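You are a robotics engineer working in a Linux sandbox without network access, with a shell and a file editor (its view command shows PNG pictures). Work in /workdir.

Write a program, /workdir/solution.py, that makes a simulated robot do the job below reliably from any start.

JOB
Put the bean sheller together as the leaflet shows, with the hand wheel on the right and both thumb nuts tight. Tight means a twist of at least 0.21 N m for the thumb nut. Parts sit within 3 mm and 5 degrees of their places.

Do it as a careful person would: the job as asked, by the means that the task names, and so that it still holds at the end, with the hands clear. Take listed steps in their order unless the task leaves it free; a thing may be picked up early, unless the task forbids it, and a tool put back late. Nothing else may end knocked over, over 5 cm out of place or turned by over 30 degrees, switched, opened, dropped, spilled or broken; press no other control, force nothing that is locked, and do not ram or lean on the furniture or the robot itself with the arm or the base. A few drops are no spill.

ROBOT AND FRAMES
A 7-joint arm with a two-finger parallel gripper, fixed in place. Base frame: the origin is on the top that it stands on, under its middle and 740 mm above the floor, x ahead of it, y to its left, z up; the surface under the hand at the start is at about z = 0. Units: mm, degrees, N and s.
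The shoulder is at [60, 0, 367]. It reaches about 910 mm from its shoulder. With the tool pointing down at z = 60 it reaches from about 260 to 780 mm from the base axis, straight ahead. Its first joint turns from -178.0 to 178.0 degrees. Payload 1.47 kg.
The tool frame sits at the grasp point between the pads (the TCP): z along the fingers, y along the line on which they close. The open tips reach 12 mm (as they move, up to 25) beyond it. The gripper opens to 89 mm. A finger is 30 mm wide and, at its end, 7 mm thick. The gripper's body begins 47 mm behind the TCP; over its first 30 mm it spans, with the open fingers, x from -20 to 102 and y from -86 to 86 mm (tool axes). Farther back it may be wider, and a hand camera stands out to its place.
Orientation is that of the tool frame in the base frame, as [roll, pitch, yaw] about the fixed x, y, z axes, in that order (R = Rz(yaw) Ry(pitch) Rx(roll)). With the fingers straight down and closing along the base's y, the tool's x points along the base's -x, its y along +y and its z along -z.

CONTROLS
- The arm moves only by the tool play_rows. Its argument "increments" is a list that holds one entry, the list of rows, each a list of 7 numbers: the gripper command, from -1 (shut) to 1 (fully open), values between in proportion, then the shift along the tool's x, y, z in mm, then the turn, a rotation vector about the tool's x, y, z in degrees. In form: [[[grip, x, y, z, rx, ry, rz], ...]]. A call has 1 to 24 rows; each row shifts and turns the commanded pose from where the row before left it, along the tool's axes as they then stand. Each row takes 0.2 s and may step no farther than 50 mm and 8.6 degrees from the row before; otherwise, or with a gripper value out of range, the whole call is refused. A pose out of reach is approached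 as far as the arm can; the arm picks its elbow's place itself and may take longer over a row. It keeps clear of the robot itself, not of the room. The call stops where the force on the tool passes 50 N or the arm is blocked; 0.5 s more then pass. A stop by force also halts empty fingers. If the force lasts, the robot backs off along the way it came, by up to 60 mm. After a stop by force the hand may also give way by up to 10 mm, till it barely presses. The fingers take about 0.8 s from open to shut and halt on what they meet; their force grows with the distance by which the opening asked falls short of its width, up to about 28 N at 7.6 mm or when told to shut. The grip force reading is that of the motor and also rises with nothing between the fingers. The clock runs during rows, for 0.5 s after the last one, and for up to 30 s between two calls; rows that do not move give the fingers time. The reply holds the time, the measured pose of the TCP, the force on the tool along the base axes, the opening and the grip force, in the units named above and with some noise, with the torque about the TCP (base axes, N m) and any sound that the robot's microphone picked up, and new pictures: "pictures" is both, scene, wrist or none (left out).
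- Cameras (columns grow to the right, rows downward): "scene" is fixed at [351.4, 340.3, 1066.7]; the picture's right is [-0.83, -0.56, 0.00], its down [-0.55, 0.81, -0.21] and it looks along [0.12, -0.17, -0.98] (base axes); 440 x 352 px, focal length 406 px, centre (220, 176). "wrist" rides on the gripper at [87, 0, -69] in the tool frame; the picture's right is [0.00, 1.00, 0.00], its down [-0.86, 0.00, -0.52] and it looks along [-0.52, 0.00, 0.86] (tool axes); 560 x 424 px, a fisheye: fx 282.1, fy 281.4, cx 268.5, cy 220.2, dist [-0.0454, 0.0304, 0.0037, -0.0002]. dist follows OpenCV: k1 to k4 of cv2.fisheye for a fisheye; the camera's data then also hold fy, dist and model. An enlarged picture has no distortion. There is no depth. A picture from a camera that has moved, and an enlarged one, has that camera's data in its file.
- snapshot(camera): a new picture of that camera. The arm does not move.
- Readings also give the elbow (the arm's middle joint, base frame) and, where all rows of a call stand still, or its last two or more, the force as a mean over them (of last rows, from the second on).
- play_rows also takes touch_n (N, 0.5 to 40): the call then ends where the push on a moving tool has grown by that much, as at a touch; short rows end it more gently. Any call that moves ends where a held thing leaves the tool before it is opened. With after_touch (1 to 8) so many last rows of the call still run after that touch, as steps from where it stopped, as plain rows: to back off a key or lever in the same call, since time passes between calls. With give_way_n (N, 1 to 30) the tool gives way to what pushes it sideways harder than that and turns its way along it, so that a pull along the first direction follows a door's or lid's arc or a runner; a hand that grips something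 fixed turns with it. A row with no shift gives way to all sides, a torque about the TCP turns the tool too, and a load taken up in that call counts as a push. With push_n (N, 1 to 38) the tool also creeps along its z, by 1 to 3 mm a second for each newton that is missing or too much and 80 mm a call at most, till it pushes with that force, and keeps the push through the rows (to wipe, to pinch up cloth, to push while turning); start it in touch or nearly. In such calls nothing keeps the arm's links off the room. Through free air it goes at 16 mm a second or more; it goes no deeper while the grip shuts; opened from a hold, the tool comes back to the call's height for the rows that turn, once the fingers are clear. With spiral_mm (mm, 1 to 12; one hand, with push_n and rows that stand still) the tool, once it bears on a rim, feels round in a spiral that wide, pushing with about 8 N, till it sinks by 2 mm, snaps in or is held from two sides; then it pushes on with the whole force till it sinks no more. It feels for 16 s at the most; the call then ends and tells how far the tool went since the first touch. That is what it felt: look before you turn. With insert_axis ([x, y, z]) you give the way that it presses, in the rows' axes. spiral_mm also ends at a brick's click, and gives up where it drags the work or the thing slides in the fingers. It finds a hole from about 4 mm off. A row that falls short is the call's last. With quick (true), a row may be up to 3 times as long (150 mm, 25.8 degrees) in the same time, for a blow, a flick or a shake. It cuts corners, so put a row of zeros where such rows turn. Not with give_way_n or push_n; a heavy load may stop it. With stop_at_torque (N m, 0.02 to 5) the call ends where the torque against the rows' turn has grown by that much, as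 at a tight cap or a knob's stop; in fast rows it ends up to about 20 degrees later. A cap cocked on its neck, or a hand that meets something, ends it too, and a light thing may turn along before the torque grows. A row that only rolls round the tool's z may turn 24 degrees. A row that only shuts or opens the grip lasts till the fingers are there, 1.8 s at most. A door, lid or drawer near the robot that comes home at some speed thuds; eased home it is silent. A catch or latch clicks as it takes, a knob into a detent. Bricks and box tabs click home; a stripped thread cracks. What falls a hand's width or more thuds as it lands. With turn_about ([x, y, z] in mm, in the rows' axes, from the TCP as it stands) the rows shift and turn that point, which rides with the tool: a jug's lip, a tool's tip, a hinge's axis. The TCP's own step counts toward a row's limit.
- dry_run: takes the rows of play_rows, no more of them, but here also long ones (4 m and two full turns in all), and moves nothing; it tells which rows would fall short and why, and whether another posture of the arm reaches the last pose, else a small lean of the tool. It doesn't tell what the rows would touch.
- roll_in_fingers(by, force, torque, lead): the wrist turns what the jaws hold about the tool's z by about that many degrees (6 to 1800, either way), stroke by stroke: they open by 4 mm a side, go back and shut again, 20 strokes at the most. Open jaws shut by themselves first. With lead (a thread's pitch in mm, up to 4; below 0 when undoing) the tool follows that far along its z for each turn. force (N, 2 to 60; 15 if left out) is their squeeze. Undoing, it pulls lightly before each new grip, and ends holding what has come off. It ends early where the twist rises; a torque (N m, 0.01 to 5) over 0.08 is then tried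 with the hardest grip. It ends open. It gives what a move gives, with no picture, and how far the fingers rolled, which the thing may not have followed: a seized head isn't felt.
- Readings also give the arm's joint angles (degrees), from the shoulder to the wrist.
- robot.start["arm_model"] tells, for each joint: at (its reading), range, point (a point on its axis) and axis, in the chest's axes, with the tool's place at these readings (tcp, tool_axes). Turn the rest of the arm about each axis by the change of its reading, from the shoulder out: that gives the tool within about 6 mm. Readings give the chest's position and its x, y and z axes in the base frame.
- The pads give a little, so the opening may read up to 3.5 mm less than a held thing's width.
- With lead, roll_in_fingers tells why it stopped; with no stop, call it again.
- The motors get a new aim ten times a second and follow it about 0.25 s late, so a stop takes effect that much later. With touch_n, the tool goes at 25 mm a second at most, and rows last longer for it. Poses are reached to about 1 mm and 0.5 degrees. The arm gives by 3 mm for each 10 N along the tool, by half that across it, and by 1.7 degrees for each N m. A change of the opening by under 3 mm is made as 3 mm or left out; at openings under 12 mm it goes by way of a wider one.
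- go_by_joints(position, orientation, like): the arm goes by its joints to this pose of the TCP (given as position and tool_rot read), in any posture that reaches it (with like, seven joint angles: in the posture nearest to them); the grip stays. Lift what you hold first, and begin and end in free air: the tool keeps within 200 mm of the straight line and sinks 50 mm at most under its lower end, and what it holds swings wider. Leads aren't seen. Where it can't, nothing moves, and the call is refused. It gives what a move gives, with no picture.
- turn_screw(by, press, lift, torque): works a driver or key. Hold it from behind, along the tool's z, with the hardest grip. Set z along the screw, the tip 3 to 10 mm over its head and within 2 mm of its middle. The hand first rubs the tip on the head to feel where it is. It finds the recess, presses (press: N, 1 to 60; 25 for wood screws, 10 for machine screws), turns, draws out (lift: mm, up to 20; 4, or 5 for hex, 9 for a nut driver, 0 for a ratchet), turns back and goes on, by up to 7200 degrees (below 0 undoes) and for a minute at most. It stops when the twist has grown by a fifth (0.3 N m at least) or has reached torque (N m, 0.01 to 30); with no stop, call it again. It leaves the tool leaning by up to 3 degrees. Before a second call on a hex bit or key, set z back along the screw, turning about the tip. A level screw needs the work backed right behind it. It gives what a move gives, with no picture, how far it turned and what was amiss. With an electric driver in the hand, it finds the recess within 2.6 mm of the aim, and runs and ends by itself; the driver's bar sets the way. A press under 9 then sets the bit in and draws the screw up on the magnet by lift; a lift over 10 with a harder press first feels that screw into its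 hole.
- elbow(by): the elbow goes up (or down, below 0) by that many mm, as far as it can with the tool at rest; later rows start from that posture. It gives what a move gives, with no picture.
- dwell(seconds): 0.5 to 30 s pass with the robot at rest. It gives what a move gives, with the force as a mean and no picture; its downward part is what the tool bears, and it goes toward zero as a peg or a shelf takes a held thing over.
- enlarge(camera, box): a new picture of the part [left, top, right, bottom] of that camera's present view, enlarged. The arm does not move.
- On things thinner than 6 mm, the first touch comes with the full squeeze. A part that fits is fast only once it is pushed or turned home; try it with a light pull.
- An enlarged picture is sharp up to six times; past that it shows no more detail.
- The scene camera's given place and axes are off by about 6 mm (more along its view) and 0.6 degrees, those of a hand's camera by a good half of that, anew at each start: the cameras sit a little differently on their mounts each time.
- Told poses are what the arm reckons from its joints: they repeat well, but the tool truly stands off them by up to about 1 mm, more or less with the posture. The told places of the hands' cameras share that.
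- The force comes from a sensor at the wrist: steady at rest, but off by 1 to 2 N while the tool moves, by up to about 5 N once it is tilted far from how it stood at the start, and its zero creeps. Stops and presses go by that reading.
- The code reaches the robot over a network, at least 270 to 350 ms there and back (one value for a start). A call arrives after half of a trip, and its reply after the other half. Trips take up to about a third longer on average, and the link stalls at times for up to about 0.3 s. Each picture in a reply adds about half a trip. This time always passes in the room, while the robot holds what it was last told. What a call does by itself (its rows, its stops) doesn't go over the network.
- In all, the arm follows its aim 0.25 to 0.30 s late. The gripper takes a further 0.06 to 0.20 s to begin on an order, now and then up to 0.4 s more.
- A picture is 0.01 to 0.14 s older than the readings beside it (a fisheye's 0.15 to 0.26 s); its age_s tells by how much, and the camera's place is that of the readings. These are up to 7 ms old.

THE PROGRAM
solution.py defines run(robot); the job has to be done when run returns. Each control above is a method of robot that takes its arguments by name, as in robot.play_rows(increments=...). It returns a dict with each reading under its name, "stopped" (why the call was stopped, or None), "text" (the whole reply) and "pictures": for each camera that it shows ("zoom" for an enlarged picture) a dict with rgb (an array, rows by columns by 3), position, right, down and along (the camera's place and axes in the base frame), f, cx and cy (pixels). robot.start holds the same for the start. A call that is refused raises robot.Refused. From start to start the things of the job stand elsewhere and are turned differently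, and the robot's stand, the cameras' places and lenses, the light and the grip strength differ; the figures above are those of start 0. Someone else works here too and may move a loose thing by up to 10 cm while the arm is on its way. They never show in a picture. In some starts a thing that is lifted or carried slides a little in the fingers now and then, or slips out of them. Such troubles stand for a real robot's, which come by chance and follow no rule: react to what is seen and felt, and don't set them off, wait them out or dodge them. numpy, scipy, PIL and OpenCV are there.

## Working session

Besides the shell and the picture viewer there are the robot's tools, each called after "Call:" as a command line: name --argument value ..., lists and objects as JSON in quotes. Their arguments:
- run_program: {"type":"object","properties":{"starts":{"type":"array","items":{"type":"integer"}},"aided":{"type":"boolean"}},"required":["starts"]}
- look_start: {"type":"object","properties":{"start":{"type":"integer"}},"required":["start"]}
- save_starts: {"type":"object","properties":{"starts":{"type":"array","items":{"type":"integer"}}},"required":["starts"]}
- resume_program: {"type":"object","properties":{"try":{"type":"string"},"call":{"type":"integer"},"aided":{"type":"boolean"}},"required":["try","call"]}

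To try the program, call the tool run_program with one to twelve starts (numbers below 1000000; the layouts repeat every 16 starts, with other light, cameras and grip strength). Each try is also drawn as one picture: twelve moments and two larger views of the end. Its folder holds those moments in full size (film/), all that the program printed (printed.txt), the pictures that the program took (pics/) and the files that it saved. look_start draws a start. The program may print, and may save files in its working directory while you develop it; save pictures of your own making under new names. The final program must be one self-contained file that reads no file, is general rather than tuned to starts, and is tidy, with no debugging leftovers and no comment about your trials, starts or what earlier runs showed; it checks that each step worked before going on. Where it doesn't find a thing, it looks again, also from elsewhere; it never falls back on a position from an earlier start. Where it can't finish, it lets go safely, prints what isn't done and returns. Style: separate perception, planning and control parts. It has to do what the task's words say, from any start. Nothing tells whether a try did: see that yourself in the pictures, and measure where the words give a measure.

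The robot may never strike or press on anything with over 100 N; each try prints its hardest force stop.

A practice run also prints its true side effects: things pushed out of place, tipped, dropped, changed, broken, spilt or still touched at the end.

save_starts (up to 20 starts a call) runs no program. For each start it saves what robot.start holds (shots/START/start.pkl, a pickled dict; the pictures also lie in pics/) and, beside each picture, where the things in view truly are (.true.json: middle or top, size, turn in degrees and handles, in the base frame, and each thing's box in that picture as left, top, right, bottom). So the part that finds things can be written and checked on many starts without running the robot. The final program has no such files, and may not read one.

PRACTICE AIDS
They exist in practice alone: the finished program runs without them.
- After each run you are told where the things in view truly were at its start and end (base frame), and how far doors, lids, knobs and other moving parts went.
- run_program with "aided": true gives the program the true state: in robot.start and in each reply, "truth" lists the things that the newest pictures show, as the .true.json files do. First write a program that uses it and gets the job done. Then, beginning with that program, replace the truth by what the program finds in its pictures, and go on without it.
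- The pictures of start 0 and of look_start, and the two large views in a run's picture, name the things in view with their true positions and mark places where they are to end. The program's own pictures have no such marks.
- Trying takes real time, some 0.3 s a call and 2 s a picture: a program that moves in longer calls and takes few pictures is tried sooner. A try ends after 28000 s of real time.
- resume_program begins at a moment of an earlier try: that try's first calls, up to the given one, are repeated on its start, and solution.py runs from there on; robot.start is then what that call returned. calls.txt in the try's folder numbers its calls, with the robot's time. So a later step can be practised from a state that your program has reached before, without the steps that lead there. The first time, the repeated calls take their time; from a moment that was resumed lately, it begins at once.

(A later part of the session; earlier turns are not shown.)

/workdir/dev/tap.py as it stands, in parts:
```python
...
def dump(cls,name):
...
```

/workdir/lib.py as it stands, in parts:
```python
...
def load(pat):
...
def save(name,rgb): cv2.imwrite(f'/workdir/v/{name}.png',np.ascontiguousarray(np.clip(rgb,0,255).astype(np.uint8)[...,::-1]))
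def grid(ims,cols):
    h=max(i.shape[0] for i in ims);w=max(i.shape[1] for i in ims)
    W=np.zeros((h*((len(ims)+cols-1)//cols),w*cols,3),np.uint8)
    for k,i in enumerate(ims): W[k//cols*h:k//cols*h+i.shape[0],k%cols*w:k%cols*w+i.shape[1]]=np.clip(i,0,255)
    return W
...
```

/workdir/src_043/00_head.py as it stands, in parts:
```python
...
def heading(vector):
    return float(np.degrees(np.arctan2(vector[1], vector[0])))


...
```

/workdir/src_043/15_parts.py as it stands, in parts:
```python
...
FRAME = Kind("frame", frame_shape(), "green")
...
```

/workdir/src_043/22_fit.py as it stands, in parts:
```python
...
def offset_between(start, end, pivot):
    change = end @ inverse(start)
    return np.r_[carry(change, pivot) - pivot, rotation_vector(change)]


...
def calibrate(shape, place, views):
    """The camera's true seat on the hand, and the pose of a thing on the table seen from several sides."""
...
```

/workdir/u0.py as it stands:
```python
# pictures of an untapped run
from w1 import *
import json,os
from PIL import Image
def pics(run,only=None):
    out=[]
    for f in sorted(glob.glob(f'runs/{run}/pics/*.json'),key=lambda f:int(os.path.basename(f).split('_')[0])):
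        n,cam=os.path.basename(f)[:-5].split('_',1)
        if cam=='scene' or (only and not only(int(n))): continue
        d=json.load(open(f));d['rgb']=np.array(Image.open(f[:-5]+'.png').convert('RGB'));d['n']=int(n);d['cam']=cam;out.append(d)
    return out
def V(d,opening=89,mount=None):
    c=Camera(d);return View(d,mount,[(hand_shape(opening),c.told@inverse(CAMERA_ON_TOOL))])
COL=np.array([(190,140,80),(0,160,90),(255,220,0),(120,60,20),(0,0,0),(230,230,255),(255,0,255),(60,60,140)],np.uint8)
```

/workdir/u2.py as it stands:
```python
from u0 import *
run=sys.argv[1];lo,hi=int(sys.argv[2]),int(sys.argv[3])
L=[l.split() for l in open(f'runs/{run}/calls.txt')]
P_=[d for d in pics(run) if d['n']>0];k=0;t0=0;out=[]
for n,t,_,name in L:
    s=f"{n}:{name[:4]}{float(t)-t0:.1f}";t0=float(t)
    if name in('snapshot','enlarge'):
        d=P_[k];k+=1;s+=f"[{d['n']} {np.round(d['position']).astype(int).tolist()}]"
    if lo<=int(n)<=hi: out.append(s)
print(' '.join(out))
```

```bash
cd /workdir; cat lib.py w1.py | head -80; ls runs/042_start234/film; ls runs/042_start234/pics | tail -5; cat dev/tap.py
```

```text
import glob,pickle,sys,time
for _f in sorted(glob.glob('/workdir/src/*.py')): exec(compile(open(_f).read(),_f,'exec'))
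np.set_printoptions(suppress=True,precision=2,linewidth=170)
def calls(pat):
    f=open(glob.glob(f'/workdir/runs/{pat}/calls.pkl')[0],'rb')
    while True:
        try: yield pickle.load(f)
        except (EOFError,pickle.UnpicklingError): return
def load(pat):
    if glob.glob(f'/workdir/runs/{pat}/shots.pkl'): return pickle.load(open(glob.glob(f'/workdir/runs/{pat}/shots.pkl')[0],'rb'))
    S=[];n=-1
    for name,k,r,tag in calls(pat):
        if r is None: continue
        n+=1
        if 'position' in r: l=r
        if n: S+=[dict(p,call=n,tag=tag,truth=r.get('truth'),tool=pose(l['position'],Rotation.from_euler('xyz',l['tool_rot'],degrees=True).as_matrix()),opening=l['grip_width']) for p in r.get('pictures',{}).values()]
    return S
def save(name,rgb): cv2.imwrite(f'/workdir/v/{name}.png',np.ascontiguousarray(np.clip(rgb,0,255).astype(np.uint8)[...,::-1]))
def grid(ims,cols):
    h=max(i.shape[0] for i in ims);w=max(i.shape[1] for i in ims)
    W=np.zeros((h*((len(ims)+cols-1)//cols),w*cols,3),np.uint8)
    for k,i in enumerate(ims): W[k//cols*h:k//cols*h+i.shape[0],k%cols*w:k%cols*w+i.shape[1]]=np.clip(i,0,255)
    return W
def P(x,y,yaw,z=0): return shift(x,y,z)@turn(Z,yaw)
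def PT(t,z=0): return P(t['centre'][0],t['centre'][1],t['yaw'],z)
def overlay(v,bodies,k=1.0,gamma=.8,col=(255,0,0),others=()):
    im=cv2.resize((255*(v.rgb/255)**gamma).astype(np.uint8),None,fx=k,fy=k,interpolation=cv2.INTER_CUBIC)
    for sh,T in bodies:
        L=outline(sh,T,v,[b for b in bodies if b[1] is not T]+list(others),spacing=4/k)
        for u in (v.project(carry(T,L.points))+.5)*k-.5: cv2.circle(im,tuple(np.round(u*8).astype(int)),6,col,-1,cv2.LINE_AA,3)
    return im
def truth_of(S):
    out={}
    for p in S:
        for t in p.get('truth') or []: out[(t['name'],tuple(t['centre']))]=t
    return list(out.values())
# charts of the surveys: bare votes and edges
from st import *
def surveys(run):
    S=load(run);out=[]
    for s in states(run):
        if s[0]!='survey': continue
        idx=[i for i in range(s[2]['pics'],s[3]['pics']) if S[i]['tag']=='look' and S[i].get('model')=='fisheye']
        pal=Palette.__new__(Palette);pal.table=s[4]
        if idx: out.append(([view(S[i],s[3]['mount']) for i in idx],pal,s))
    return out
def picture(ch):
    seen=ch._read(ch.labels,ch.sights);wood=(seen==WOOD).sum(0);other=((seen!=WOOD)&(seen!=UNSEEN)).sum(0)
    im=np.zeros(wood.shape+(3,),np.uint8);im[...,0]=np.where(wood>0,np.clip(110+wood*25,0,255),0);im[...,1]=np.clip(wood*25,0,255);im[...,2]=np.clip(other*30,0,255)
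    for n,o in ch.edges: im[np.abs(ch.cells@n-o)<2.5]=(0,255,0)
    return im
if __name__=='__main__':
    ims=[]
    for a in sys.argv[1:]:
        run,k=a.split(':');views,pal,s=surveys(run)[int(k)];ch=Chart(views,pal);print(a,len(views),[(round(heading(n)),round(o)) for n,o in ch.edges],[round(heading(n)) for n,o in ch.walls]);ims.append(text(picture(ch),a))
    save('pv',grid(ims,4))
00_0s.png
01_69s.png
02_156s.png
03_303s.png
04_571s.png
05_792s.png
06_1204s.png
07_1650s.png
08_2138s.png
09_2496s.png
10_2919s.png
11_3379s.png
965_zoom.png
986_zoom.json
986_zoom.png
998_zoom.json
998_zoom.png


import pickle,traceback,time
np.set_printoptions(suppress=True,precision=2,linewidth=190)
KN={'sheller frame':FRAME,'roller bearing':BEARING,'drive roller':DRIVE_ROLLER,'pressure roller':PRESSURE_ROLLER,'feed chute':CHUTE,'finger guard':GUARD,'thumb nut':NUT,'sheller leaflet':LEAFLET,'roller rest':REST}
def PT(t,z=0): return shift(t['centre'][0],t['centre'][1],z)@turn(Z,t['yaw'])
import resource
LOG=open('log.txt','w');CALLS=open('calls.pkl','wb');TAP=None
def log(*a): print(f'#{TAP.n} p{TAP.pics-1}',*a,file=LOG,flush=True)
def six(a,b,axes=np.eye(3),pivot=None):
    d=offset_between(a,b,a[:3,3] if pivot is None else pivot);return np.r_[d[:3]@axes,np.degrees(d[3:]@axes)].round(1)
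class Tap:
    def __init__(s,r): s.r=r;s.start=r.start;s.Refused=r.Refused;s.n=0;s.pics=0;pickle.dump(('start',{},r.start,''),CALLS);s.last=r.start;s.truth=None;s.tag='';s.known={}
    def __getattr__(s,name):
        def f(**k):
            try: r=getattr(s.r,name)(**k)
            except s.r.Refused as e: pickle.dump((name,k,None,s.tag),CALLS);log('   REFUSED',name,str(e)[:200]);raise
            s.n+=1;pickle.dump((name,k,r,s.tag),CALLS);CALLS.flush()
            if name=='go_by_joints':
                d=np.abs(np.array(r['joint angles'])-k['like']).max();m=np.linalg.norm(np.array(r['position'])-k['position']);dt=r['clock']-s.last['clock']
                if d>8 or m>2.5 or 'refus' in r['text']: log('   SWING',np.round(s.last['joint angles']),np.round(k['like']),np.round(r['joint angles']),round(m,1),round(dt,1))
            if 'position' in r: s.last=r
            l=s.last
            if r.get('pictures'):
                s.truth=r.get('truth')
                for t in s.truth or []:
                    if t['name'] in KN: s.known[(t['name'],tuple(np.round(np.array(t['centre'])/3)))]=t
            s.pics+=len(r.get('pictures',{}))
            if r.get('stopped') and 'as much as was asked' not in r['stopped'] and 'amount asked' not in r['stopped']: log('   STOP',name,r['stopped'][:110],r.get('force'),r.get('position'),r.get('grip_width'))
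            for key in r:
                if 'sound' in key or 'heard' in key or 'micro' in key:
                    if r[key]: log('   SOUND',r[key])
            return r
        return f
def watch(cls,name,after=None,before=None):
    inner=getattr(cls,name)
    def f(s,*a,**k):
        old,TAP.tag=TAP.tag,name;b=before(s,*a) if before else None
        try: r=inner(s,*a,**k)
        except Trouble as e: log(' TROUBLE in',name,e);raise
        except Exception: log(' EXCEPTION in',name,traceback.format_exc()[-700:]);raise
        finally: TAP.tag=old
        if after and ((out:=after(s,r,b,*a)) or name!='put_down'): log(' ',name,*out)
        return r
    setattr(cls,name,f)
LAST=[]
_refine=refine
def refine(*a,**k):
    f=_refine(*a,**k);LAST.append(round(f.support,2));return f
def sup():
    r=list(LAST);LAST.clear();return r if len(r)<4 else max(r)
watch(Scout,'measure',lambda s,r,b,th:(th.kind.name,six(b,th.place,b[:3,:3]),sup()),lambda s,th:(LAST.clear(),th.place)[1])
watch(Scout,'measure_load',lambda s,r,b:(six(b,s.world.load.place),sup()),lambda s:(LAST.clear(),s.world.load.place)[1])
watch(Scout,'align',lambda s,r,b:(six(b[0],s.world.load.place),six(b[1],s.world.frame.place,b[1][:3,:3]),sup()),lambda s:(LAST.clear(),s.world.load.place,s.world.frame.place)[1:])
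watch(Scout,'inspect',lambda s,r,b,seat,pl:(six(s.world.frame.place@pl,r.place,s.world.frame.place[:3,:3]),round(r.support,2),[(t['centre'][2],t['tilt']) for t in TAP.truth or [] if KN.get(t['name']) is seat.kind and np.linalg.norm(t['centre']-carry(s.world.frame.place@seat.place,seat.kind.shape.middle))<20]),lambda *a:LAST.clear())
watch(Scout,'calibrate',lambda s,r,b:(six(np.eye(4),s.arm.camera.mount),))
watch(Job,'fill',None,lambda s,seat,*_:log('SEAT',seat.name,TAP.last['clock']))
watch(Job,'pick',lambda s,r,b,th,ld,st:(th.middle.round(),'lean',round(angle_between(th.place[:3,2],Z)),'tilt',round(tilt(st.tool)),'cost',round(st.cost,1),'spare',round(st.spare),'w',ld.grip.width,s.arm.opening,st.joints.round()))
watch(Job,'lower',lambda s,r,b,seat,T:(r,six(T,s.arm.tool,s.world.frame.place[:3,:3]),s.arm.push[:3].round(),s.arm.joints.round()))
watch(Job,'put_down',lambda s,r,b:(s.world.things[-1].middle.round(),'lean',round(angle_between(s.world.things[-1].place[:3,2],Z)),'tilt',round(tilt(s.arm.tool))) if b else (),lambda s:s.world.load)
watch(Job,'press_home',lambda *a:())
watch(Job,'draw_up',lambda s,r,b,sw:(round(r,2),sw))
watch(Job,'tighten',lambda s,*a:())
watch(Arm,'sink_to',lambda s,r,b,T,p,play:(((carry(s.tool,p)-carry(T,p))@turn(Z,heading(T[:3,1]))[:3,:3]).round(1),TAP.n-b),lambda *a:TAP.n)
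def thing_of(t):
    k=KN[t['name']];c=t['centre']
    if k is DRIVE_ROLLER: T=PT(t,36)@shift(-8) if c[2]>33 else PT(t)@k.lying(k.resting[0])
    elif k is PRESSURE_ROLLER: T=PT(t,c[2])
    else: T=PT(t,t['foot_top_z'][0])
    return Thing(k,T)
def err(th):
    c=[t for t in TAP.known.values() if KN[t['name']] is th.kind]
    if not c: return f'{th.middle.round()} z-axis {th.place[2,2]:.1f}'
    t=min(c,key=lambda t:np.linalg.norm(th.middle[:2]-t['centre'][:2]));o=thing_of(t);per={NUT:1,FRAME:360,GUARD:360,DRIVE_ROLLER:360,LEAFLET:360}.get(th.kind,180)
    d=np.r_[th.middle-o.middle,(heading(th.place[:3,0])-t['yaw']+per/2)%per-per/2,angle_between(th.place[:3,2],o.place[:3,2])]
    return ' '.join(f'{x:.0f}' for x in d)+(f' TILT {t}' if t['tilt']>12 else '')+(' BAD' if np.abs(d).max()>4.5 and th.kind is not LEAFLET else '')
AG=[]
_agreement=agreement
def agreement(*a):
    r=_agreement(*a);AG.append(r);return r
def best_after(s,r,b,kind,fits,views,labels,least):
    good=[f for f in fits if f.support>least]
    rows=sorted(((f.support+c+d,f.support,c,d,angle_between(f.place[:3,2],Z)) for f,c,d in zip(good,AG[0::2],AG[1::2])),reverse=True)
    return kind.name,len(views),(carry(fits[0].place,kind.shape.middle).round() if fits else ''),' | '.join(' '.join(f'{x:.2f}' for x in row[1:4])+f' t{row[4]:.0f}' for row in rows[:3]),'->',(f't{angle_between(r.place[:3,2],Z):.0f} '+err(r)) if r else None
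watch(Chart,'_best',best_after,lambda *a:(LAST.clear(),AG.clear()))
def survey_after(s,r,b,k):
    w=s.world;near=min([round(sh.distance(carry(t.place,t.kind.shape.skin)).min()) for sh,_ in w.clutter for t in w.things if t.kind is not LEAFLET] or [0])
    return TAP.last['clock'],'lacking',[k.name for k in s.KINDS if w.lacking(k)],'leaflets',[err(t) for t in w.of_kind(LEAFLET)],'frame',err(w.frame),'kept',sum(t in b for t in w.things),'clutter',len(w.clutter),near,'walls',[(round(heading(n)),round(o)) for n,o in w.walls]
watch(Scout,'survey',survey_after,lambda s,*a:(TAP.known.clear(),list(s.world.things))[1])
watch(Scout,'look');watch(Scout,'find')
STEPS=[]
_lever=Arm.lever
def lever(s,p):
    r=_lever(s,p);STEPS.append((s.tool[2,3],s.push[:3].copy(),r));return r
Arm.lever=lever
def slide_after(s,r,b,seat,pl,aside):
    A=s.world.frame.place[:3,:3];T=b
    return r[0],'aside',round(aside,1),' '.join(f'{T[2,3]+seat.entry-z:.1f}:{f[2]:.0f}'+(f'/{l@A[:,0]:.0f}' if f[2]>14 else '') for z,f,l in STEPS if f[2]>5)
watch(Job,'slide_in',slide_after,lambda s,seat,pl,aside:(STEPS.clear(),s.seated_tool(pl))[1])
watch(Job,'bring');watch(Job,'take_stock')
PUSH=[]
_push_on=Arm.push_on
def push_on(s,step,*a,**k):
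    r=_push_on(s,step,*a,**k);PUSH.append((s.tool[2,3],s.push[2],np.hypot(*s.push[:2]),s.opening));return r
Arm.push_on=push_on
watch(Arm,'push_down',lambda s,r,b,h,*_:(' '.join(f'{z-h:.1f}:{f:.0f}({a:.0f})' for z,f,a,w in PUSH[-7:]),'w',sorted({round(p[3]) for p in PUSH})),lambda *a:PUSH.clear())
STATES=open('states.pkl','wb')
def snap(w,arm):
    return dict(things=[(t.kind.name,t.place.copy()) for t in w.things],built=[(SEATS.index(k),v.copy()) for k,v in w.built.items()],
      load=None if not w.load else (w.load.kind.name,w.load.place.copy(),w.load.kind.grips.index(w.load.grip)),mount=arm.camera.mount.copy(),tool=arm.tool.copy(),opening=arm.opening,joints=arm.joints.copy(),pics=TAP.pics,call=TAP.n,
      clutter=[(sh.low,sh.high) for sh,_ in w.clutter],edges=w.table_edges,walls=w.walls)
def dump(cls,name):
    inner=getattr(cls,name)
    def f(s,*a,**k):
        b=snap(s.world,s.arm);r=None;sc=getattr(s,'scout',s)
        arg=((a[0].kind.name,a[0].place.copy()) if name=='measure' else (SEATS.index(a[0]),a[1]) if name=='inspect' else SEATS.index(a[0]) if name in('bring','survey') else None)
        try: r=inner(s,*a,**k);return r
        finally:
            pickle.dump((name,arg,b,snap(s.world,s.arm),r.place if name=='inspect' and r else sc.palette and sc.palette.table),STATES);STATES.flush()
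    setattr(cls,name,f)
for n in ('measure','measure_load','align','inspect','survey'): dump(Scout,n)
dump(Job,'bring');dump(Job,'put_down')
_run=run
def run(robot):
    global TAP
    TAP=Tap(robot)
    try: _run(TAP)
    except Exception: log(traceback.format_exc()[-1500:]);print('crash')
    log('END',TAP.last['clock'],'cpu',round(time.process_time()),'MB',resource.getrusage(resource.RUSAGE_SELF).ru_maxrss//1024)
```

```bash
cd /workdir; cat > u8.py <<'E'
from u0 import *
run=sys.argv[1];ns=[int(a) for a in sys.argv[2:]]
ims=[]
for d in pics(run,lambda n:n in ns):
    im=d['rgb'];k=400/max(im.shape[:2]);im=cv2.resize((255*(im/255)**.7).astype(np.uint8),None,fx=k,fy=k,interpolation=cv2.INTER_AREA)
    cv2.putText(im,str(d['n']),(4,18),0,.6,(255,0,0),2);ims.append(im)
save('pv',grid(ims,4))
E
python3 u8.py 042_start234 945 948 954 960 961 965 986 998 1009 1020 1031 1041 1057 1070 1073 1113
```

```text
(no output)
```

View /workdir/v/pv.png

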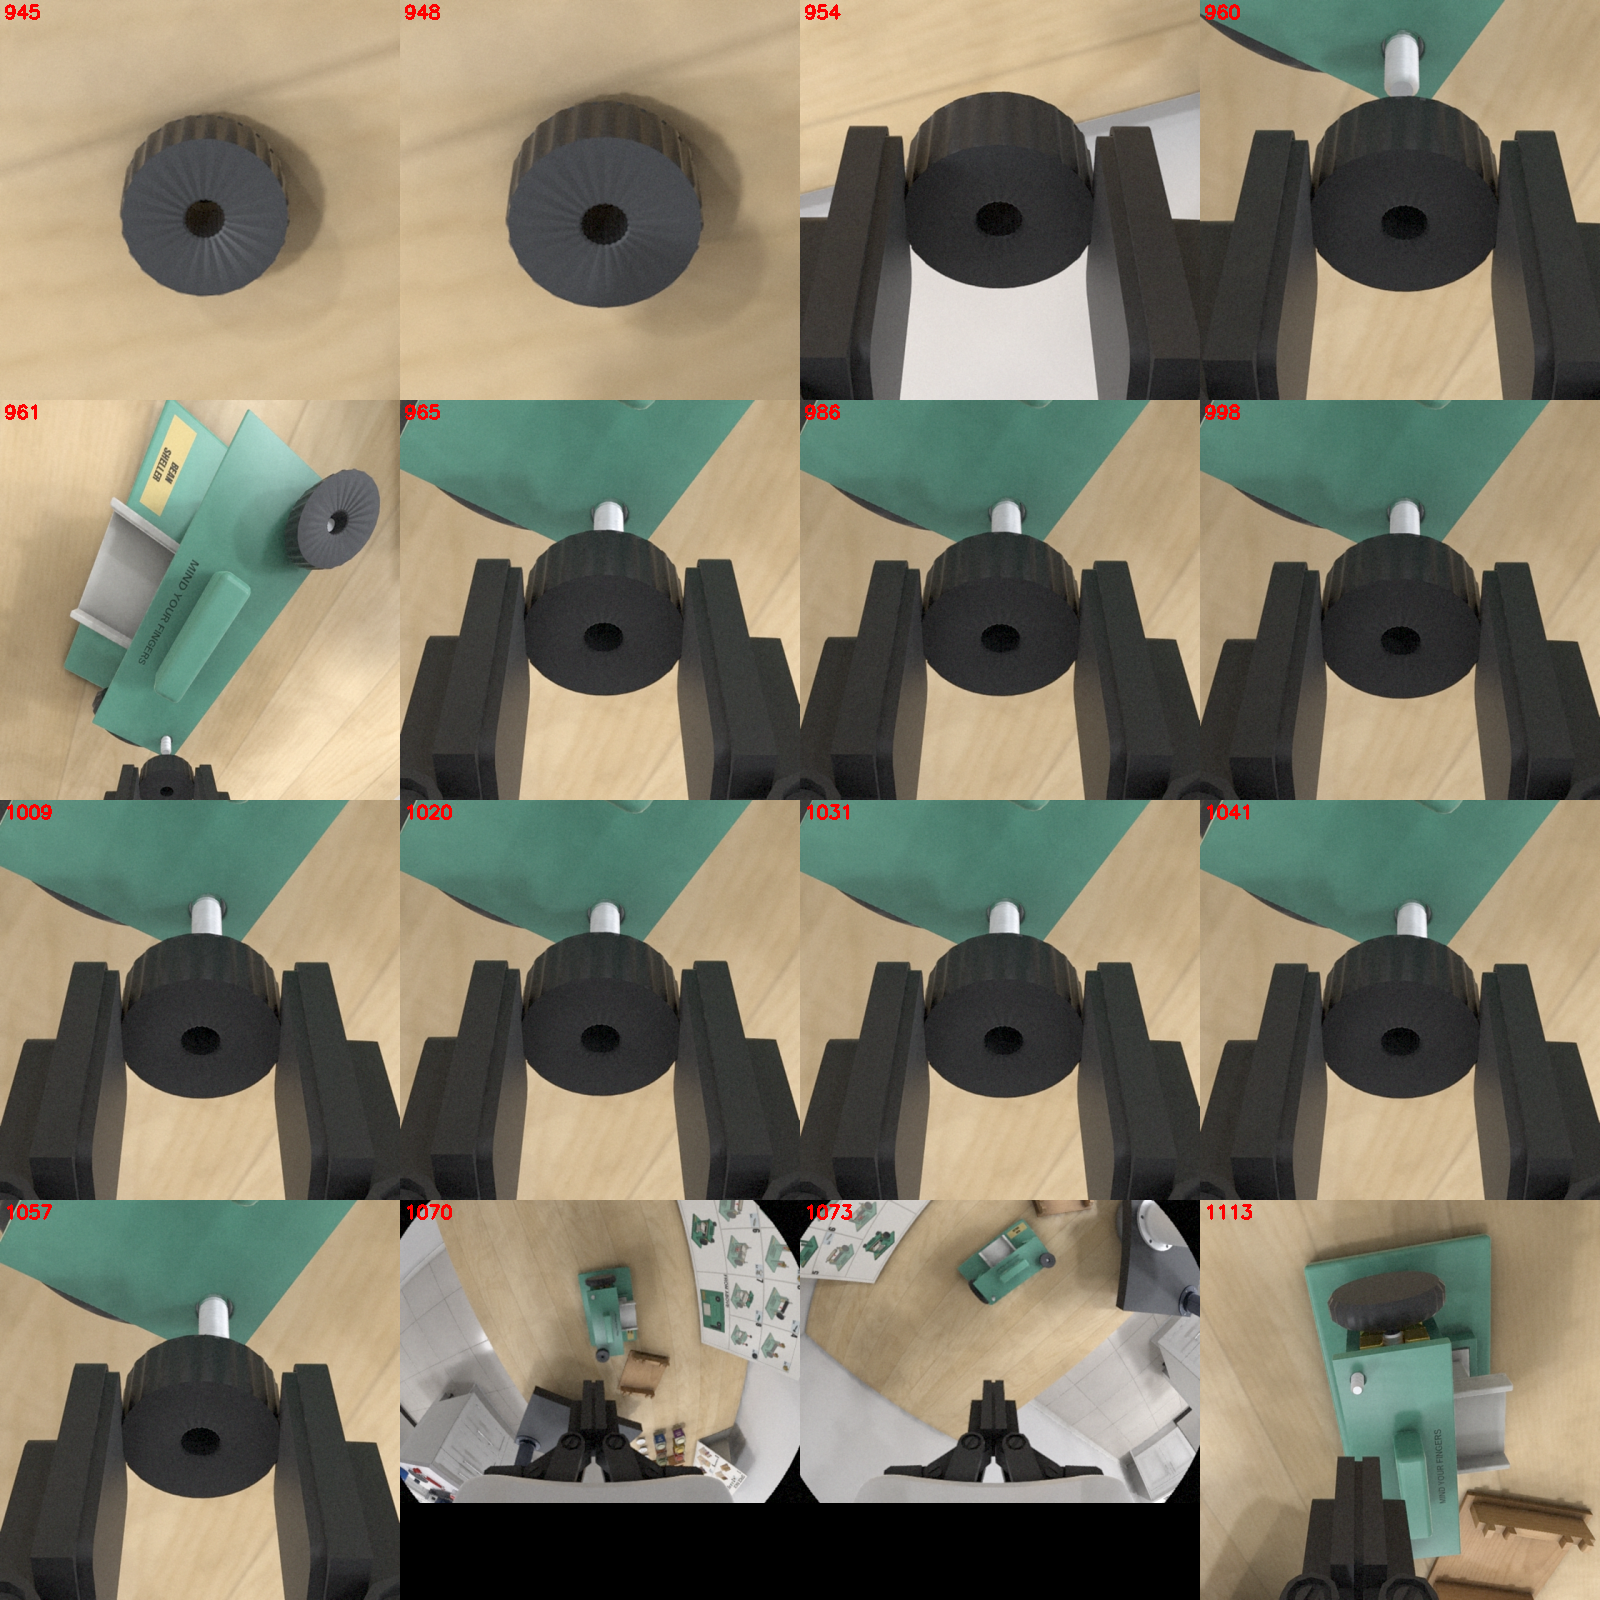

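```bash
cd /workdir; cat src/20_vision.py src/22_fit.py
```

```text
# --------------------------------------------------------------------------
# Perception: pictures and edge fitting
# --------------------------------------------------------------------------

class Camera:
    """A camera's lens and told pose; `mount` corrects the latter."""

    def __init__(self, picture, mount=None):
        axes = np.array([picture["right"], picture["down"], picture["along"]], float).T
        self.told = pose(picture["position"], Rotation.from_matrix(axes).as_matrix())
        self.mount = np.eye(4) if mount is None else mount
        self.focal = np.array([picture["f"], picture.get("fy", picture["f"])], float)
        self.centre = np.array([picture["cx"], picture["cy"]], float) - 0.5
        self.fisheye = picture["dist"] if picture.get("model") == "fisheye" else None
        self.size = np.array(picture["rgb"].shape[1::-1])

    @property
    def camera(self):
        return self.told @ self.mount

    def _bend(self, angle):
        return angle * (1 + sum(k * angle ** (2 * i + 2) for i, k in enumerate(self.fisheye)))

    def project(self, points):
        local = carry(inverse(self.camera), points)
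        if self.fisheye is None:
            flat = local[..., :2] / np.maximum(local[..., 2:], 1e-3)
        else:
            off_axis = np.maximum(np.linalg.norm(local[..., :2], axis=-1, keepdims=True), 1e-9)
            flat = local[..., :2] / off_axis * self._bend(np.arctan2(off_axis, local[..., 2:]))
        return flat * self.focal + self.centre

    def rays(self, pixels):
        flat = (np.asarray(pixels, float) - self.centre) / self.focal
        if self.fisheye is None:
            local = unit(np.concatenate([flat, np.ones_like(flat[..., :1])], -1))
        else:
            angles = np.linspace(0, 1.6, 400)
            angle = np.interp(np.linalg.norm(flat, axis=-1, keepdims=True), self._bend(angles), angles)
            local = np.concatenate([unit(flat) * np.sin(angle), np.cos(angle)], -1)
        return local @ self.camera[:3, :3].T

    def on_level(self, pixels, height):
        """Where the pixels' rays meet the level plane at that height."""
        eye, rays = self.camera[:3, 3], self.rays(pixels)
        return eye + rays * ((height - eye[2]) / np.minimum(rays[..., 2:], -1e-3))

    def shows(self, pixels, border=0):
        return ((pixels >= border) & (pixels <= self.size - 1 - border)).all(-1)

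    def pixels_per_mm(self, point):
        return self.focal[0] / np.linalg.norm(point - self.camera[:3, 3])

    def resized(self, factor):
        """The same camera with fewer or more pixels."""
        other = copy.copy(self)
        other.size = np.round(self.size * factor).astype(int)
        factors = other.size / self.size
        other.focal, other.centre = self.focal * factors, (self.centre + 0.5) * factors - 0.5
        return other


class View(Camera):
    """A picture with its camera, and the (shape, pose) pairs of the hand that block the view."""

    def __init__(self, picture, mount=None, hidden_by=()):
        super().__init__(picture, mount)
        self.rgb = picture["rgb"]
        self.hidden_by = list(hidden_by)
        self.smooth = cv2.GaussianBlur(self.rgb.astype(np.float32), (0, 0), 0.9)
        self.edge_fields = {}

    def sample(self, pixels, image=None):
        pixels = pixels.astype(np.float32)
        return cv2.remap(self.smooth if image is None else image, pixels[..., 0], pixels[..., 1],
                         cv2.INTER_LINEAR, borderMode=cv2.BORDER_REPLICATE)

    @cached_property
    def outside(self):
        """The pixels beyond the rim of the fisheye's round picture."""
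        rows, columns = np.indices(self.rgb.shape[:2])
        return (np.hypot(columns - self.centre[0], rows - self.centre[1]) > 1.03 * self.focal[0]) & (self.fisheye is not None)

    def edge_field(self, slack):
        slack = 1.5 * 1.4 ** max(round(np.log(slack / 1.5) / np.log(1.4)), 0)
        if slack not in self.edge_fields:
            self.edge_fields[slack] = EdgeField(self, slack)
        return self.edge_fields[slack]


def depth_along(bodies, eye, rays):
    """The nearest hit of each ray on any of the (shape, pose) pairs."""
    depth = np.full(len(rays), np.inf)
    for shape, place in bodies:
        towards = carry(place, shape.middle) - eye
        near = np.linalg.norm(np.cross(rays, towards), axis=1) < shape.radius
        if near.any():
            hits, _ = shape.cast(carry(inverse(place), eye), rays[near] @ place[:3, :3])
            depth[near] = np.minimum(depth[near], hits)
    return depth


@dataclass
class Outline:
    """Points on the edges that a shape should show in a view, in the shape's frame."""
    points: np.ndarray
    tangents: np.ndarray
    contour: np.ndarray
    edge: np.ndarray
    share: np.ndarray


def outline(shape, place, view, others=(), spacing=7.0):
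    eye = carry(inverse(place), view.camera[:3, 3])
    start, end = shape.corners[shape.edges[:, 0]], shape.corners[shape.edges[:, 1]]
    facing = np.einsum("ijk,ik->ij", shape.edge_normals, eye - start) > 0
    wanted = (facing[:, 0] != facing[:, 1]) | (facing.all(1) & (shape.sharp | shape.drawn))
    lengths = np.linalg.norm(np.cross(end - start, unit(start - eye)), axis=1) * wanted
    scale = view.pixels_per_mm(carry(place, shape.middle))
    ends = np.cumsum(lengths)
    marks = np.arange(0.37, ends[-1], max(spacing / scale, ends[-1] / 1500))
    edge = np.searchsorted(ends, marks)
    share = 1 - (ends[edge] - marks) / lengths[edge]
    points = start[edge] + (end - start)[edge] * share[:, None]
    tangents = unit(end - start)[edge]
    keep = view.shows(view.project(carry(place, points)), 4)
    points, tangents, edge, share = points[keep], tangents[keep], edge[keep], share[keep]

    distance = np.linalg.norm(points - eye, axis=1)
    across = unit(np.cross(tangents, points - eye)) * 0.08
    left, left_normal = shape.cast(eye, unit(points + across - eye))
    right, right_normal = shape.cast(eye, unit(points - across - eye))
    with np.errstate(invalid="ignore"):
        step = np.abs(left - right) > 2.0
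    crease = np.einsum("ij,ij->i", left_normal, right_normal) < 0.8
    keep = (np.maximum(left, right) > distance - 0.4) & (step | crease | shape.drawn[edge])
    covered = depth_along(list(others) + view.hidden_by, view.camera[:3, 3],
                          unit(points - eye) @ place[:3, :3].T)
    keep &= covered > distance - 0.5
    contour = np.isinf(np.maximum(left, right))
    return Outline(points[keep], tangents[keep], contour[keep], edge[keep], share[keep])


class EdgeMatch:
    """The picture's edges that lie near an outline, searched across each of its points."""
    KEPT = 3
    LEAST_CONTRAST = 0.011

    def __init__(self, view, lines, place, reach):
        self.view, self.lines = view, lines
        points = carry(place, lines.points)
        self.origin = view.project(points)
        along = unit(view.project(points + 0.1 * lines.tangents @ place[:3, :3].T) - self.origin)
        self.normal = along[:, ::-1] * (1, -1)
        steps = np.arange(-np.ceil(reach) - 2, np.ceil(reach) + 2.1)
        grid = self.origin[:, None] + self.normal[:, None] * steps[:, None]
        profile = sum(view.sample(grid + along[:, None] * slide) for slide in (-3, -1.5, 0, 1.5, 3)) / 5
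        slope = np.linalg.norm(profile[:, 2:] - profile[:, :-2], axis=2) / 2
        level = np.linalg.norm(profile[:, 1:-1], axis=2)[:, 1:-1] + 60
        before, here, after = slope[:, :-2], slope[:, 1:-1], slope[:, 2:]
        contrast = np.where((here >= before) & (here > after), here / level, 0)
        offsets = steps[2:-2] + 0.5 * (before - after) / np.minimum(before - 2 * here + after, -1e-6)
        best = np.argsort(-contrast, axis=1)[:, :self.KEPT]
        self.offsets = np.take_along_axis(offsets, best, 1)
        contrast = np.take_along_axis(contrast, best, 1)
        self.strength = np.where(contrast > self.LEAST_CONTRAST,
                                 np.minimum(contrast / 0.04, 1) * np.sqrt(contrast / (contrast[:, :1] + 1e-9)), 0)

    def residuals(self, place, spread):
        """Each point's miss in pixels and its weight; spread is the miss still expected."""
        moved = np.einsum("ij,ij->i", self.view.project(carry(place, self.lines.points)) - self.origin,
                          self.normal)
        misses = self.offsets - moved[:, None]
        weights = self.strength * np.exp(-0.5 * (misses / spread) ** 2)
        pick = weights.argmax(1)[:, None]
        return np.take_along_axis(misses, pick, 1)[:, 0], np.take_along_axis(weights, pick, 1)[:, 0]

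    def gradient(self, place):
        """How each point's pixel moves across its edge per mm that it shifts in the base frame."""
        points = carry(place, self.lines.points)
        here = self.view.project(points)
        return np.stack([np.einsum("ij,ij->i", self.view.project(points + 0.01 * axis) - here, self.normal)
                         for axis in np.eye(3)], 1) / 0.01


class EdgeField:
    """How well each place of a picture suits an edge of each direction, within `slack` pixels."""
    DIRECTIONS = 8

    def __init__(self, view, slack):
        self.view = view
        self.shrink = min(1.0, 1.5 / slack)
        small = cv2.resize(view.smooth, None, fx=self.shrink, fy=self.shrink, interpolation=cv2.INTER_AREA)
        level = np.linalg.norm(small, axis=2) + 60
        along_x, along_y = (cv2.Sobel(small, -1, *order) / 8 for order in ((1, 0), (0, 1)))
        whole = (along_x ** 2 + along_y ** 2).sum(2) + 1e-6
        maps = []
        for angle in np.arange(self.DIRECTIONS) * np.pi / self.DIRECTIONS:
            power = ((np.cos(angle) * along_x + np.sin(angle) * along_y) ** 2).sum(2)
            contrast = np.sqrt(power) / level
            suits = (contrast ** 2 / (contrast ** 2 + 0.025 ** 2) * (power / whole) ** 3).astype(np.float32)
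            maps.append(cv2.GaussianBlur(suits, (0, 0), 0.6 * slack * self.shrink))
        self.maps = np.array(maps)

    def scores(self, lines, place, shifts):
        """The mean suit of an outline for each of several small shifts from a pose."""
        points = carry(place, lines.points)
        along = self.view.project(points + 0.1 * lines.tangents @ place[:3, :3].T) - self.view.project(points)
        direction = np.round(np.arctan2(along[:, 0], -along[:, 1]) / np.pi * self.DIRECTIONS).astype(int)
        pixels = self.view.project(points + shifts[:, None])
        cells = np.clip(((pixels + 0.5) * self.shrink).astype(int), 0, np.array(self.maps.shape[:0:-1]) - 1)
        return self.maps[direction % self.DIRECTIONS, cells[..., 1], cells[..., 0]].mean(1)


# --------------------------------------------------------------------------
# Perception: the pose of a known shape
# --------------------------------------------------------------------------

@dataclass
class Leeway:
    """How far a pose may be off, along and about given axes; their z is the normal of its plane of play."""
    shifts: tuple
    turns: tuple
    axes: np.ndarray = field(default_factory=lambda: np.eye(3))

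    def stiffness(self):
        both = np.kron(np.eye(2), self.axes)
        return both @ np.diag(np.r_[self.shifts, np.radians(self.turns)] ** -2.0) @ both.T


CONVINCING = 0.45  # the share of a shape's edges that a picture has to bear out
ON_TABLE = Leeway((5, 5, 0.3), (0.1, 0.1, 5))
ANYHOW = Leeway((5, 5, 5), (3, 3, 3))


@dataclass
class Fit:
    """A fitted pose, the share of its edges that the pictures bear out, and what they tell of it."""
    place: np.ndarray
    support: float = 0.0
    information: np.ndarray = None


def nudged(place, pivot, step):
    return pose(pivot) @ twist(step) @ pose(-pivot) @ place


def offset_between(start, end, pivot):
    change = end @ inverse(start)
    return np.r_[carry(change, pivot) - pivot, rotation_vector(change)]


def search(shape, place, view, others, reach, swing, axes=np.eye(3)):
    """The pose within reach (mm) and swing (degrees) in a plane whose outline suits the picture best."""
    pivot = carry(place, shape.middle)
    scale = view.pixels_per_mm(pivot)
    while True:
        step = reach / 6
        lines = outline(shape, place, view, others, spacing=max(6, shape.radius * scale / 18))
        if len(lines.points) < 10:
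            return place
        count = int(min(np.radians(swing) * 0.7 * shape.radius / step + 0.9, 10))
        turned = [nudged(place, pivot, np.r_[0, 0, 0, axes[:, 2] * np.radians(swing) * i / max(count, 1)])
                  for i in range(-count, count + 1)]
        shifts = box(range(-6, 7), range(-6, 7), (0,)) * step @ axes.T
        scores = np.array([view.edge_field(step * scale).scores(lines, option, shifts) for option in turned])
        best_turn, best_shift = np.unravel_index(scores.argmax(), scores.shape)
        place = pose(shifts[best_shift]) @ turned[best_turn]
        if step < 1 or step * scale < 2:
            return place
        reach, swing = 1.5 * step, 1.5 * swing / max(count, 1)


def refine(shape, start, views, others, leeway, slacks=(1.4, 0.7, 0.4)):
    """Pull a shape's outline on to the edges that lie within ever less slack (mm), against the leeway."""
    place, pivot, stiffness = start, carry(start, shape.middle), leeway.stiffness()
    for slack in slacks:
        matches = []
        for view in views:
            lines, scale = outline(shape, place, view, others), view.pixels_per_mm(pivot)
            if len(lines.points) >= 10:
                matches.append((EdgeMatch(view, lines, place, 1.5 * slack * scale + 2), scale))
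        if not matches:
            return Fit(start)
        for _ in range(4):
            information, pull, borne_out = np.zeros((6, 6)), np.zeros(6), []
            for match, scale in matches:
                misses, weights = match.residuals(place, max(0.7 * slack * scale, 1.0))
                borne_out.append(weights)
                gradient = match.gradient(place)
                rows = np.c_[gradient, np.cross(carry(place, match.lines.points) - pivot, gradient)]
                weights = weights / max(0.2 * scale, 0.7) ** 2 / max(len(weights) / 100, 2)
                information += rows.T @ (rows * weights[:, None])
                pull += rows.T @ (weights * misses)
            pull -= stiffness @ offset_between(start, place, pivot)
            place = nudged(place, pivot, np.linalg.solve(information + stiffness, pull))
    return Fit(place, float(np.concatenate(borne_out).mean()), information)


def track(shape, guess, view, others, leeway, ranges):
    """The fit near a guess. A search over a wider (reach, swing) counts only if it does clearly better."""
    best = None
    for reach, swing in ranges:
        start = search(shape, guess, view, others, reach, swing, leeway.axes) if reach else guess
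        fit = refine(shape, start, [view], others, leeway)
        best = fit if best is None or fit.support > best.support + 0.04 else best
        if best.support > 0.72:
            break
    return best


def calibrate(shape, place, views):
    """The camera's true seat on the hand, and the pose of a thing on the table seen from several sides."""
    mount = np.eye(4)
    posture_error = np.linalg.inv(Leeway((0.4, 0.4, 0.4), (0.06, 0.06, 0.06)).stiffness())
    for reach in (12, 8, 6, 4, 2):
        pivot = carry(place, shape.middle)
        information, pull = np.zeros((12, 12)), np.zeros(12)
        information[:6, :6] = Leeway((4, 4, 8), (0.4, 0.4, 0.4)).stiffness()
        pull[:6] = -information[:6, :6] @ offset_between(np.eye(4), mount, np.zeros(3))
        information[6:, 6:] = Leeway((20, 20, 0.01), (0.01, 0.01, 20)).stiffness()
        for view in views:
            view.mount = mount
            fit = refine(shape, search(shape, place, view, (), reach, 2), [view], (), ANYHOW)
            if fit.support < 0.3:
                continue
            weight = np.linalg.inv(np.linalg.inv(fit.information + ANYHOW.stiffness()) + posture_error)
            axes, arm = view.camera[:3, :3], pivot - view.camera[:3, 3]
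            rows = np.c_[np.block([[axes, np.cross(axes.T, arm).T], [np.zeros((3, 3)), axes]]), -np.eye(6)]
            information += rows.T @ weight @ rows
            pull -= rows.T @ weight @ offset_between(place, fit.place, pivot)
        step = np.linalg.solve(information, pull)
        mount, place = mount @ twist(step[:6]), nudged(place, pivot, step[6:])
    return mount, place
```

```bash
cd /workdir; python3 u2.py 042_start234 1 110 | fold -w 250; echo; grep -n "class World" -A75 src/*.py | cut -d- -f3- | head -120
```

```text
1:play0.9 2:play2.0 3:play1.0 4:go_b1.5 5:dwel1.3 6:snap0.4[7 [242, 240, 468]] 7:go_b3.6 8:dwel1.3 9:snap0.4[11 [390, 270, 468]] 10:go_b3.6 11:dwel1.4 12:snap0.3[15 [340, 127, 468]] 13:go_b3.8 14:dwel1.4 15:snap0.3[19 [396, -75, 469]] 16:go_b3.7 17:d
wel1.3 18:snap0.4[23 [527, 0, 469]] 19:go_b3.6 20:dwel1.4 21:snap0.3[27 [397, 75, 469]] 22:go_b4.9 23:go_b3.1 24:dwel1.3 25:snap0.4[32 [-79, -365, 468]] 26:go_b1.8 27:dwel1.4 28:snap0.3[36 [82, -390, 468]] 29:go_b1.8 30:dwel1.3 31:snap0.4[39 [238, -3
47, 468]] 32:go_b2.5 33:dwel1.4 34:snap0.4[43 [363, -245, 469]] 35:go_b1.7 36:dwel1.4 37:snap0.4[47 [437, -101, 469]] 38:go_b2.5 39:dwel1.3 40:snap0.4[51 [445, 61, 468]] 41:go_b1.8 42:dwel1.3 43:snap0.4[54 [386, 212, 469]] 44:go_b2.6 45:dwel1.3 46:sn
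ap0.4[58 [272, 327, 468]] 47:go_b1.8 48:dwel1.4 49:snap0.3[61 [121, 384, 468]] 50:go_b5.6 51:go_b2.0 52:dwel1.3 53:enla0.4[67 [477, 170, 399]] 54:go_b4.3 55:dwel1.3 56:enla0.4[71 [380, 40, 399]] 57:go_b3.6 58:dwel1.4 59:enla0.3[75 [474, 157, 399]] 60
:go_b3.6 61:dwel1.4 62:enla0.3[79 [326, 182, 399]] 63:go_b8.1 64:go_b3.4 65:dwel1.4 66:enla0.3[84 [602, 147, 398]] 67:go_b3.2 68:go_b2.3 69:dwel1.3 70:enla0.4[89 [474, -40, 399]] 71:go_b3.9 72:dwel1.3 73:enla0.4[93 [632, 261, 399]] 74:go_b4.2 75:dwel
1.4 76:enla0.4[97 [544, 139, 398]] 77:go_b7.2 78:dwel1.3 79:enla0.4[101 [482, 275, 398]] 80:go_b6.2 81:dwel1.3 82:enla0.4[105 [447, -156, 399]] 83:go_b2.2 84:dwel1.3 85:enla0.4[108 [466, -93, 399]] 86:go_b3.8 87:dwel1.3 88:enla0.4[112 [682, 88, 398]]
 89:go_b2.3 90:dwel1.4 91:enla0.3[115 [684, 186, 398]] 92:go_b3.0 93:dwel1.4 94:enla0.4[119 [696, 258, 398]] 95:go_b2.0 96:dwel1.3 97:enla0.4[122 [673, 309, 398]] 98:go_b3.7 99:dwel1.3 100:enla0.4[126 [523, -135, 398]] 101:go_b2.1 102:dwel1.4 103:enl
a0.4[129 [460, -294, 399]] 104:go_b2.2 105:go_b1.9 106:dwel1.4 107:enla0.3[134 [638, 277, 399]] 108:go_b4.2 109:play1.7 110:dwel1.4

src/15_parts.py:185:class World:
    """What is known: loose things, built-in parts, other clutter, the table, the walls, where the hand has
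    bumped into something, and what it holds."""
    things: list = field(default_factory=list)
    built: dict = field(default_factory=dict)
    clutter: list = field(default_factory=list)
    table_edges: list = field(default_factory=list)
    walls: list = field(default_factory=list)
    bumps: list = field(default_factory=list)
    load: Load = None

    def of_kind(self, kind):
        return [thing for thing in self.things if thing.kind is kind]

    @property
    def frame(self):
        return self.of_kind(FRAME)[0]

    def riders(self, frame, without=None):
        """Shapes and poses of the built-in parts, for a pose of the frame."""
        return [(seat.kind.shape, frame @ place) for seat, place in self.built.items() if seat is not without]

    def built_bodies(self, without=None):
        return self.riders(self.frame.place, without) if self.built else []

    def lacking(self, kind):
        """How many things of a kind are still to be found."""
        wanted = sum(seat.kind is kind and seat not in self.built for seat in SEATS) if kind.grips else 1
        return wanted - len(self.of_kind(kind)) - bool(self.load and self.load.kind is kind)

    def bodies(self, without=None):
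        """Shapes and poses of all things and built-in parts, but for one thing or the part in one seat."""
        return [thing.body for thing in self.things if thing is not without] + self.built_bodies(without)
```

```bash
cd /workdir; cat > u9.py <<'E'
from u0 import *
run='042_start234'
D={d['n']:d for d in pics(run,lambda n:n in (71,75,79,856,857,861,873,937,954,960,961,965,986,998,1009,1020,1031,1041,1057))}
vs=[V(D[n]) for n in (71,75,79)]
mount,F=calibrate(FRAME.shape,P(396,130,36),vs)
print('mount',offset_between(np.eye(4),mount,np.zeros(3))*[1,1,1,57.3,57.3,57.3],'frame',F[:3,3],heading(F[:3,0]))
s0=pickle.load(open('shots/0/start.pkl','rb')) if os.path.exists('shots/0/start.pkl') else None
js=sorted(glob.glob(f'runs/{run}/pics/*wrist.json'),key=lambda f:int(os.path.basename(f).split('_')[0]))
print(js[:2]);print(json.load(open(js[0])).keys());print(json.load(open(f'runs/{run}/pics/965_zoom.json')))
pickle.dump((mount,F),open('/tmp/m234.pkl','wb'))
E
python3 u9.py; grep -n "CAMERA_ON_TOOL" src/*.py
```

```text
mount [-0.75 -0.23 -9.32 -0.24 -0.29 -0.16] frame [395.74 129.68  -0.  ] 36.417183531720994
['runs/042_start234/pics/000_wrist.json', 'runs/042_start234/pics/007_wrist.json']
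dict_keys(['position', 'right', 'down', 'along', 'f', 'cx', 'cy', 'fy', 'dist', 'model', 'age_s'])
{'position': [393.4, 108.9, 237.1], 'right': [-0.9177, 0.3974, -0.0007], 'down': [0.3386, 0.7827, 0.5222], 'along': [0.208, 0.479, -0.8529], 'f': 1064.9, 'cx': 275.6, 'cy': 105.0, 'age_s': 0.21}
src/40_kin.py:17:CAMERA_ON_TOOL = pose((87, 0, -68.5), unit(np.array([Y, (-0.855, 0, -0.5185), (-0.5185, 0, 0.855)])).T)
src/42_plan.py:224:    return grip.fits and kind.shape.distance(carry(grip.tool, CAMERA_ON_TOOL[None, :3, 3]))[0] > 48
src/42_plan.py:385:        eye = (forward(joints)[0] @ CAMERA_ON_TOOL)[:3, 3]
src/42_plan.py:396:            right, down, along = carry(inverse(tool @ CAMERA_ON_TOOL), target)
```

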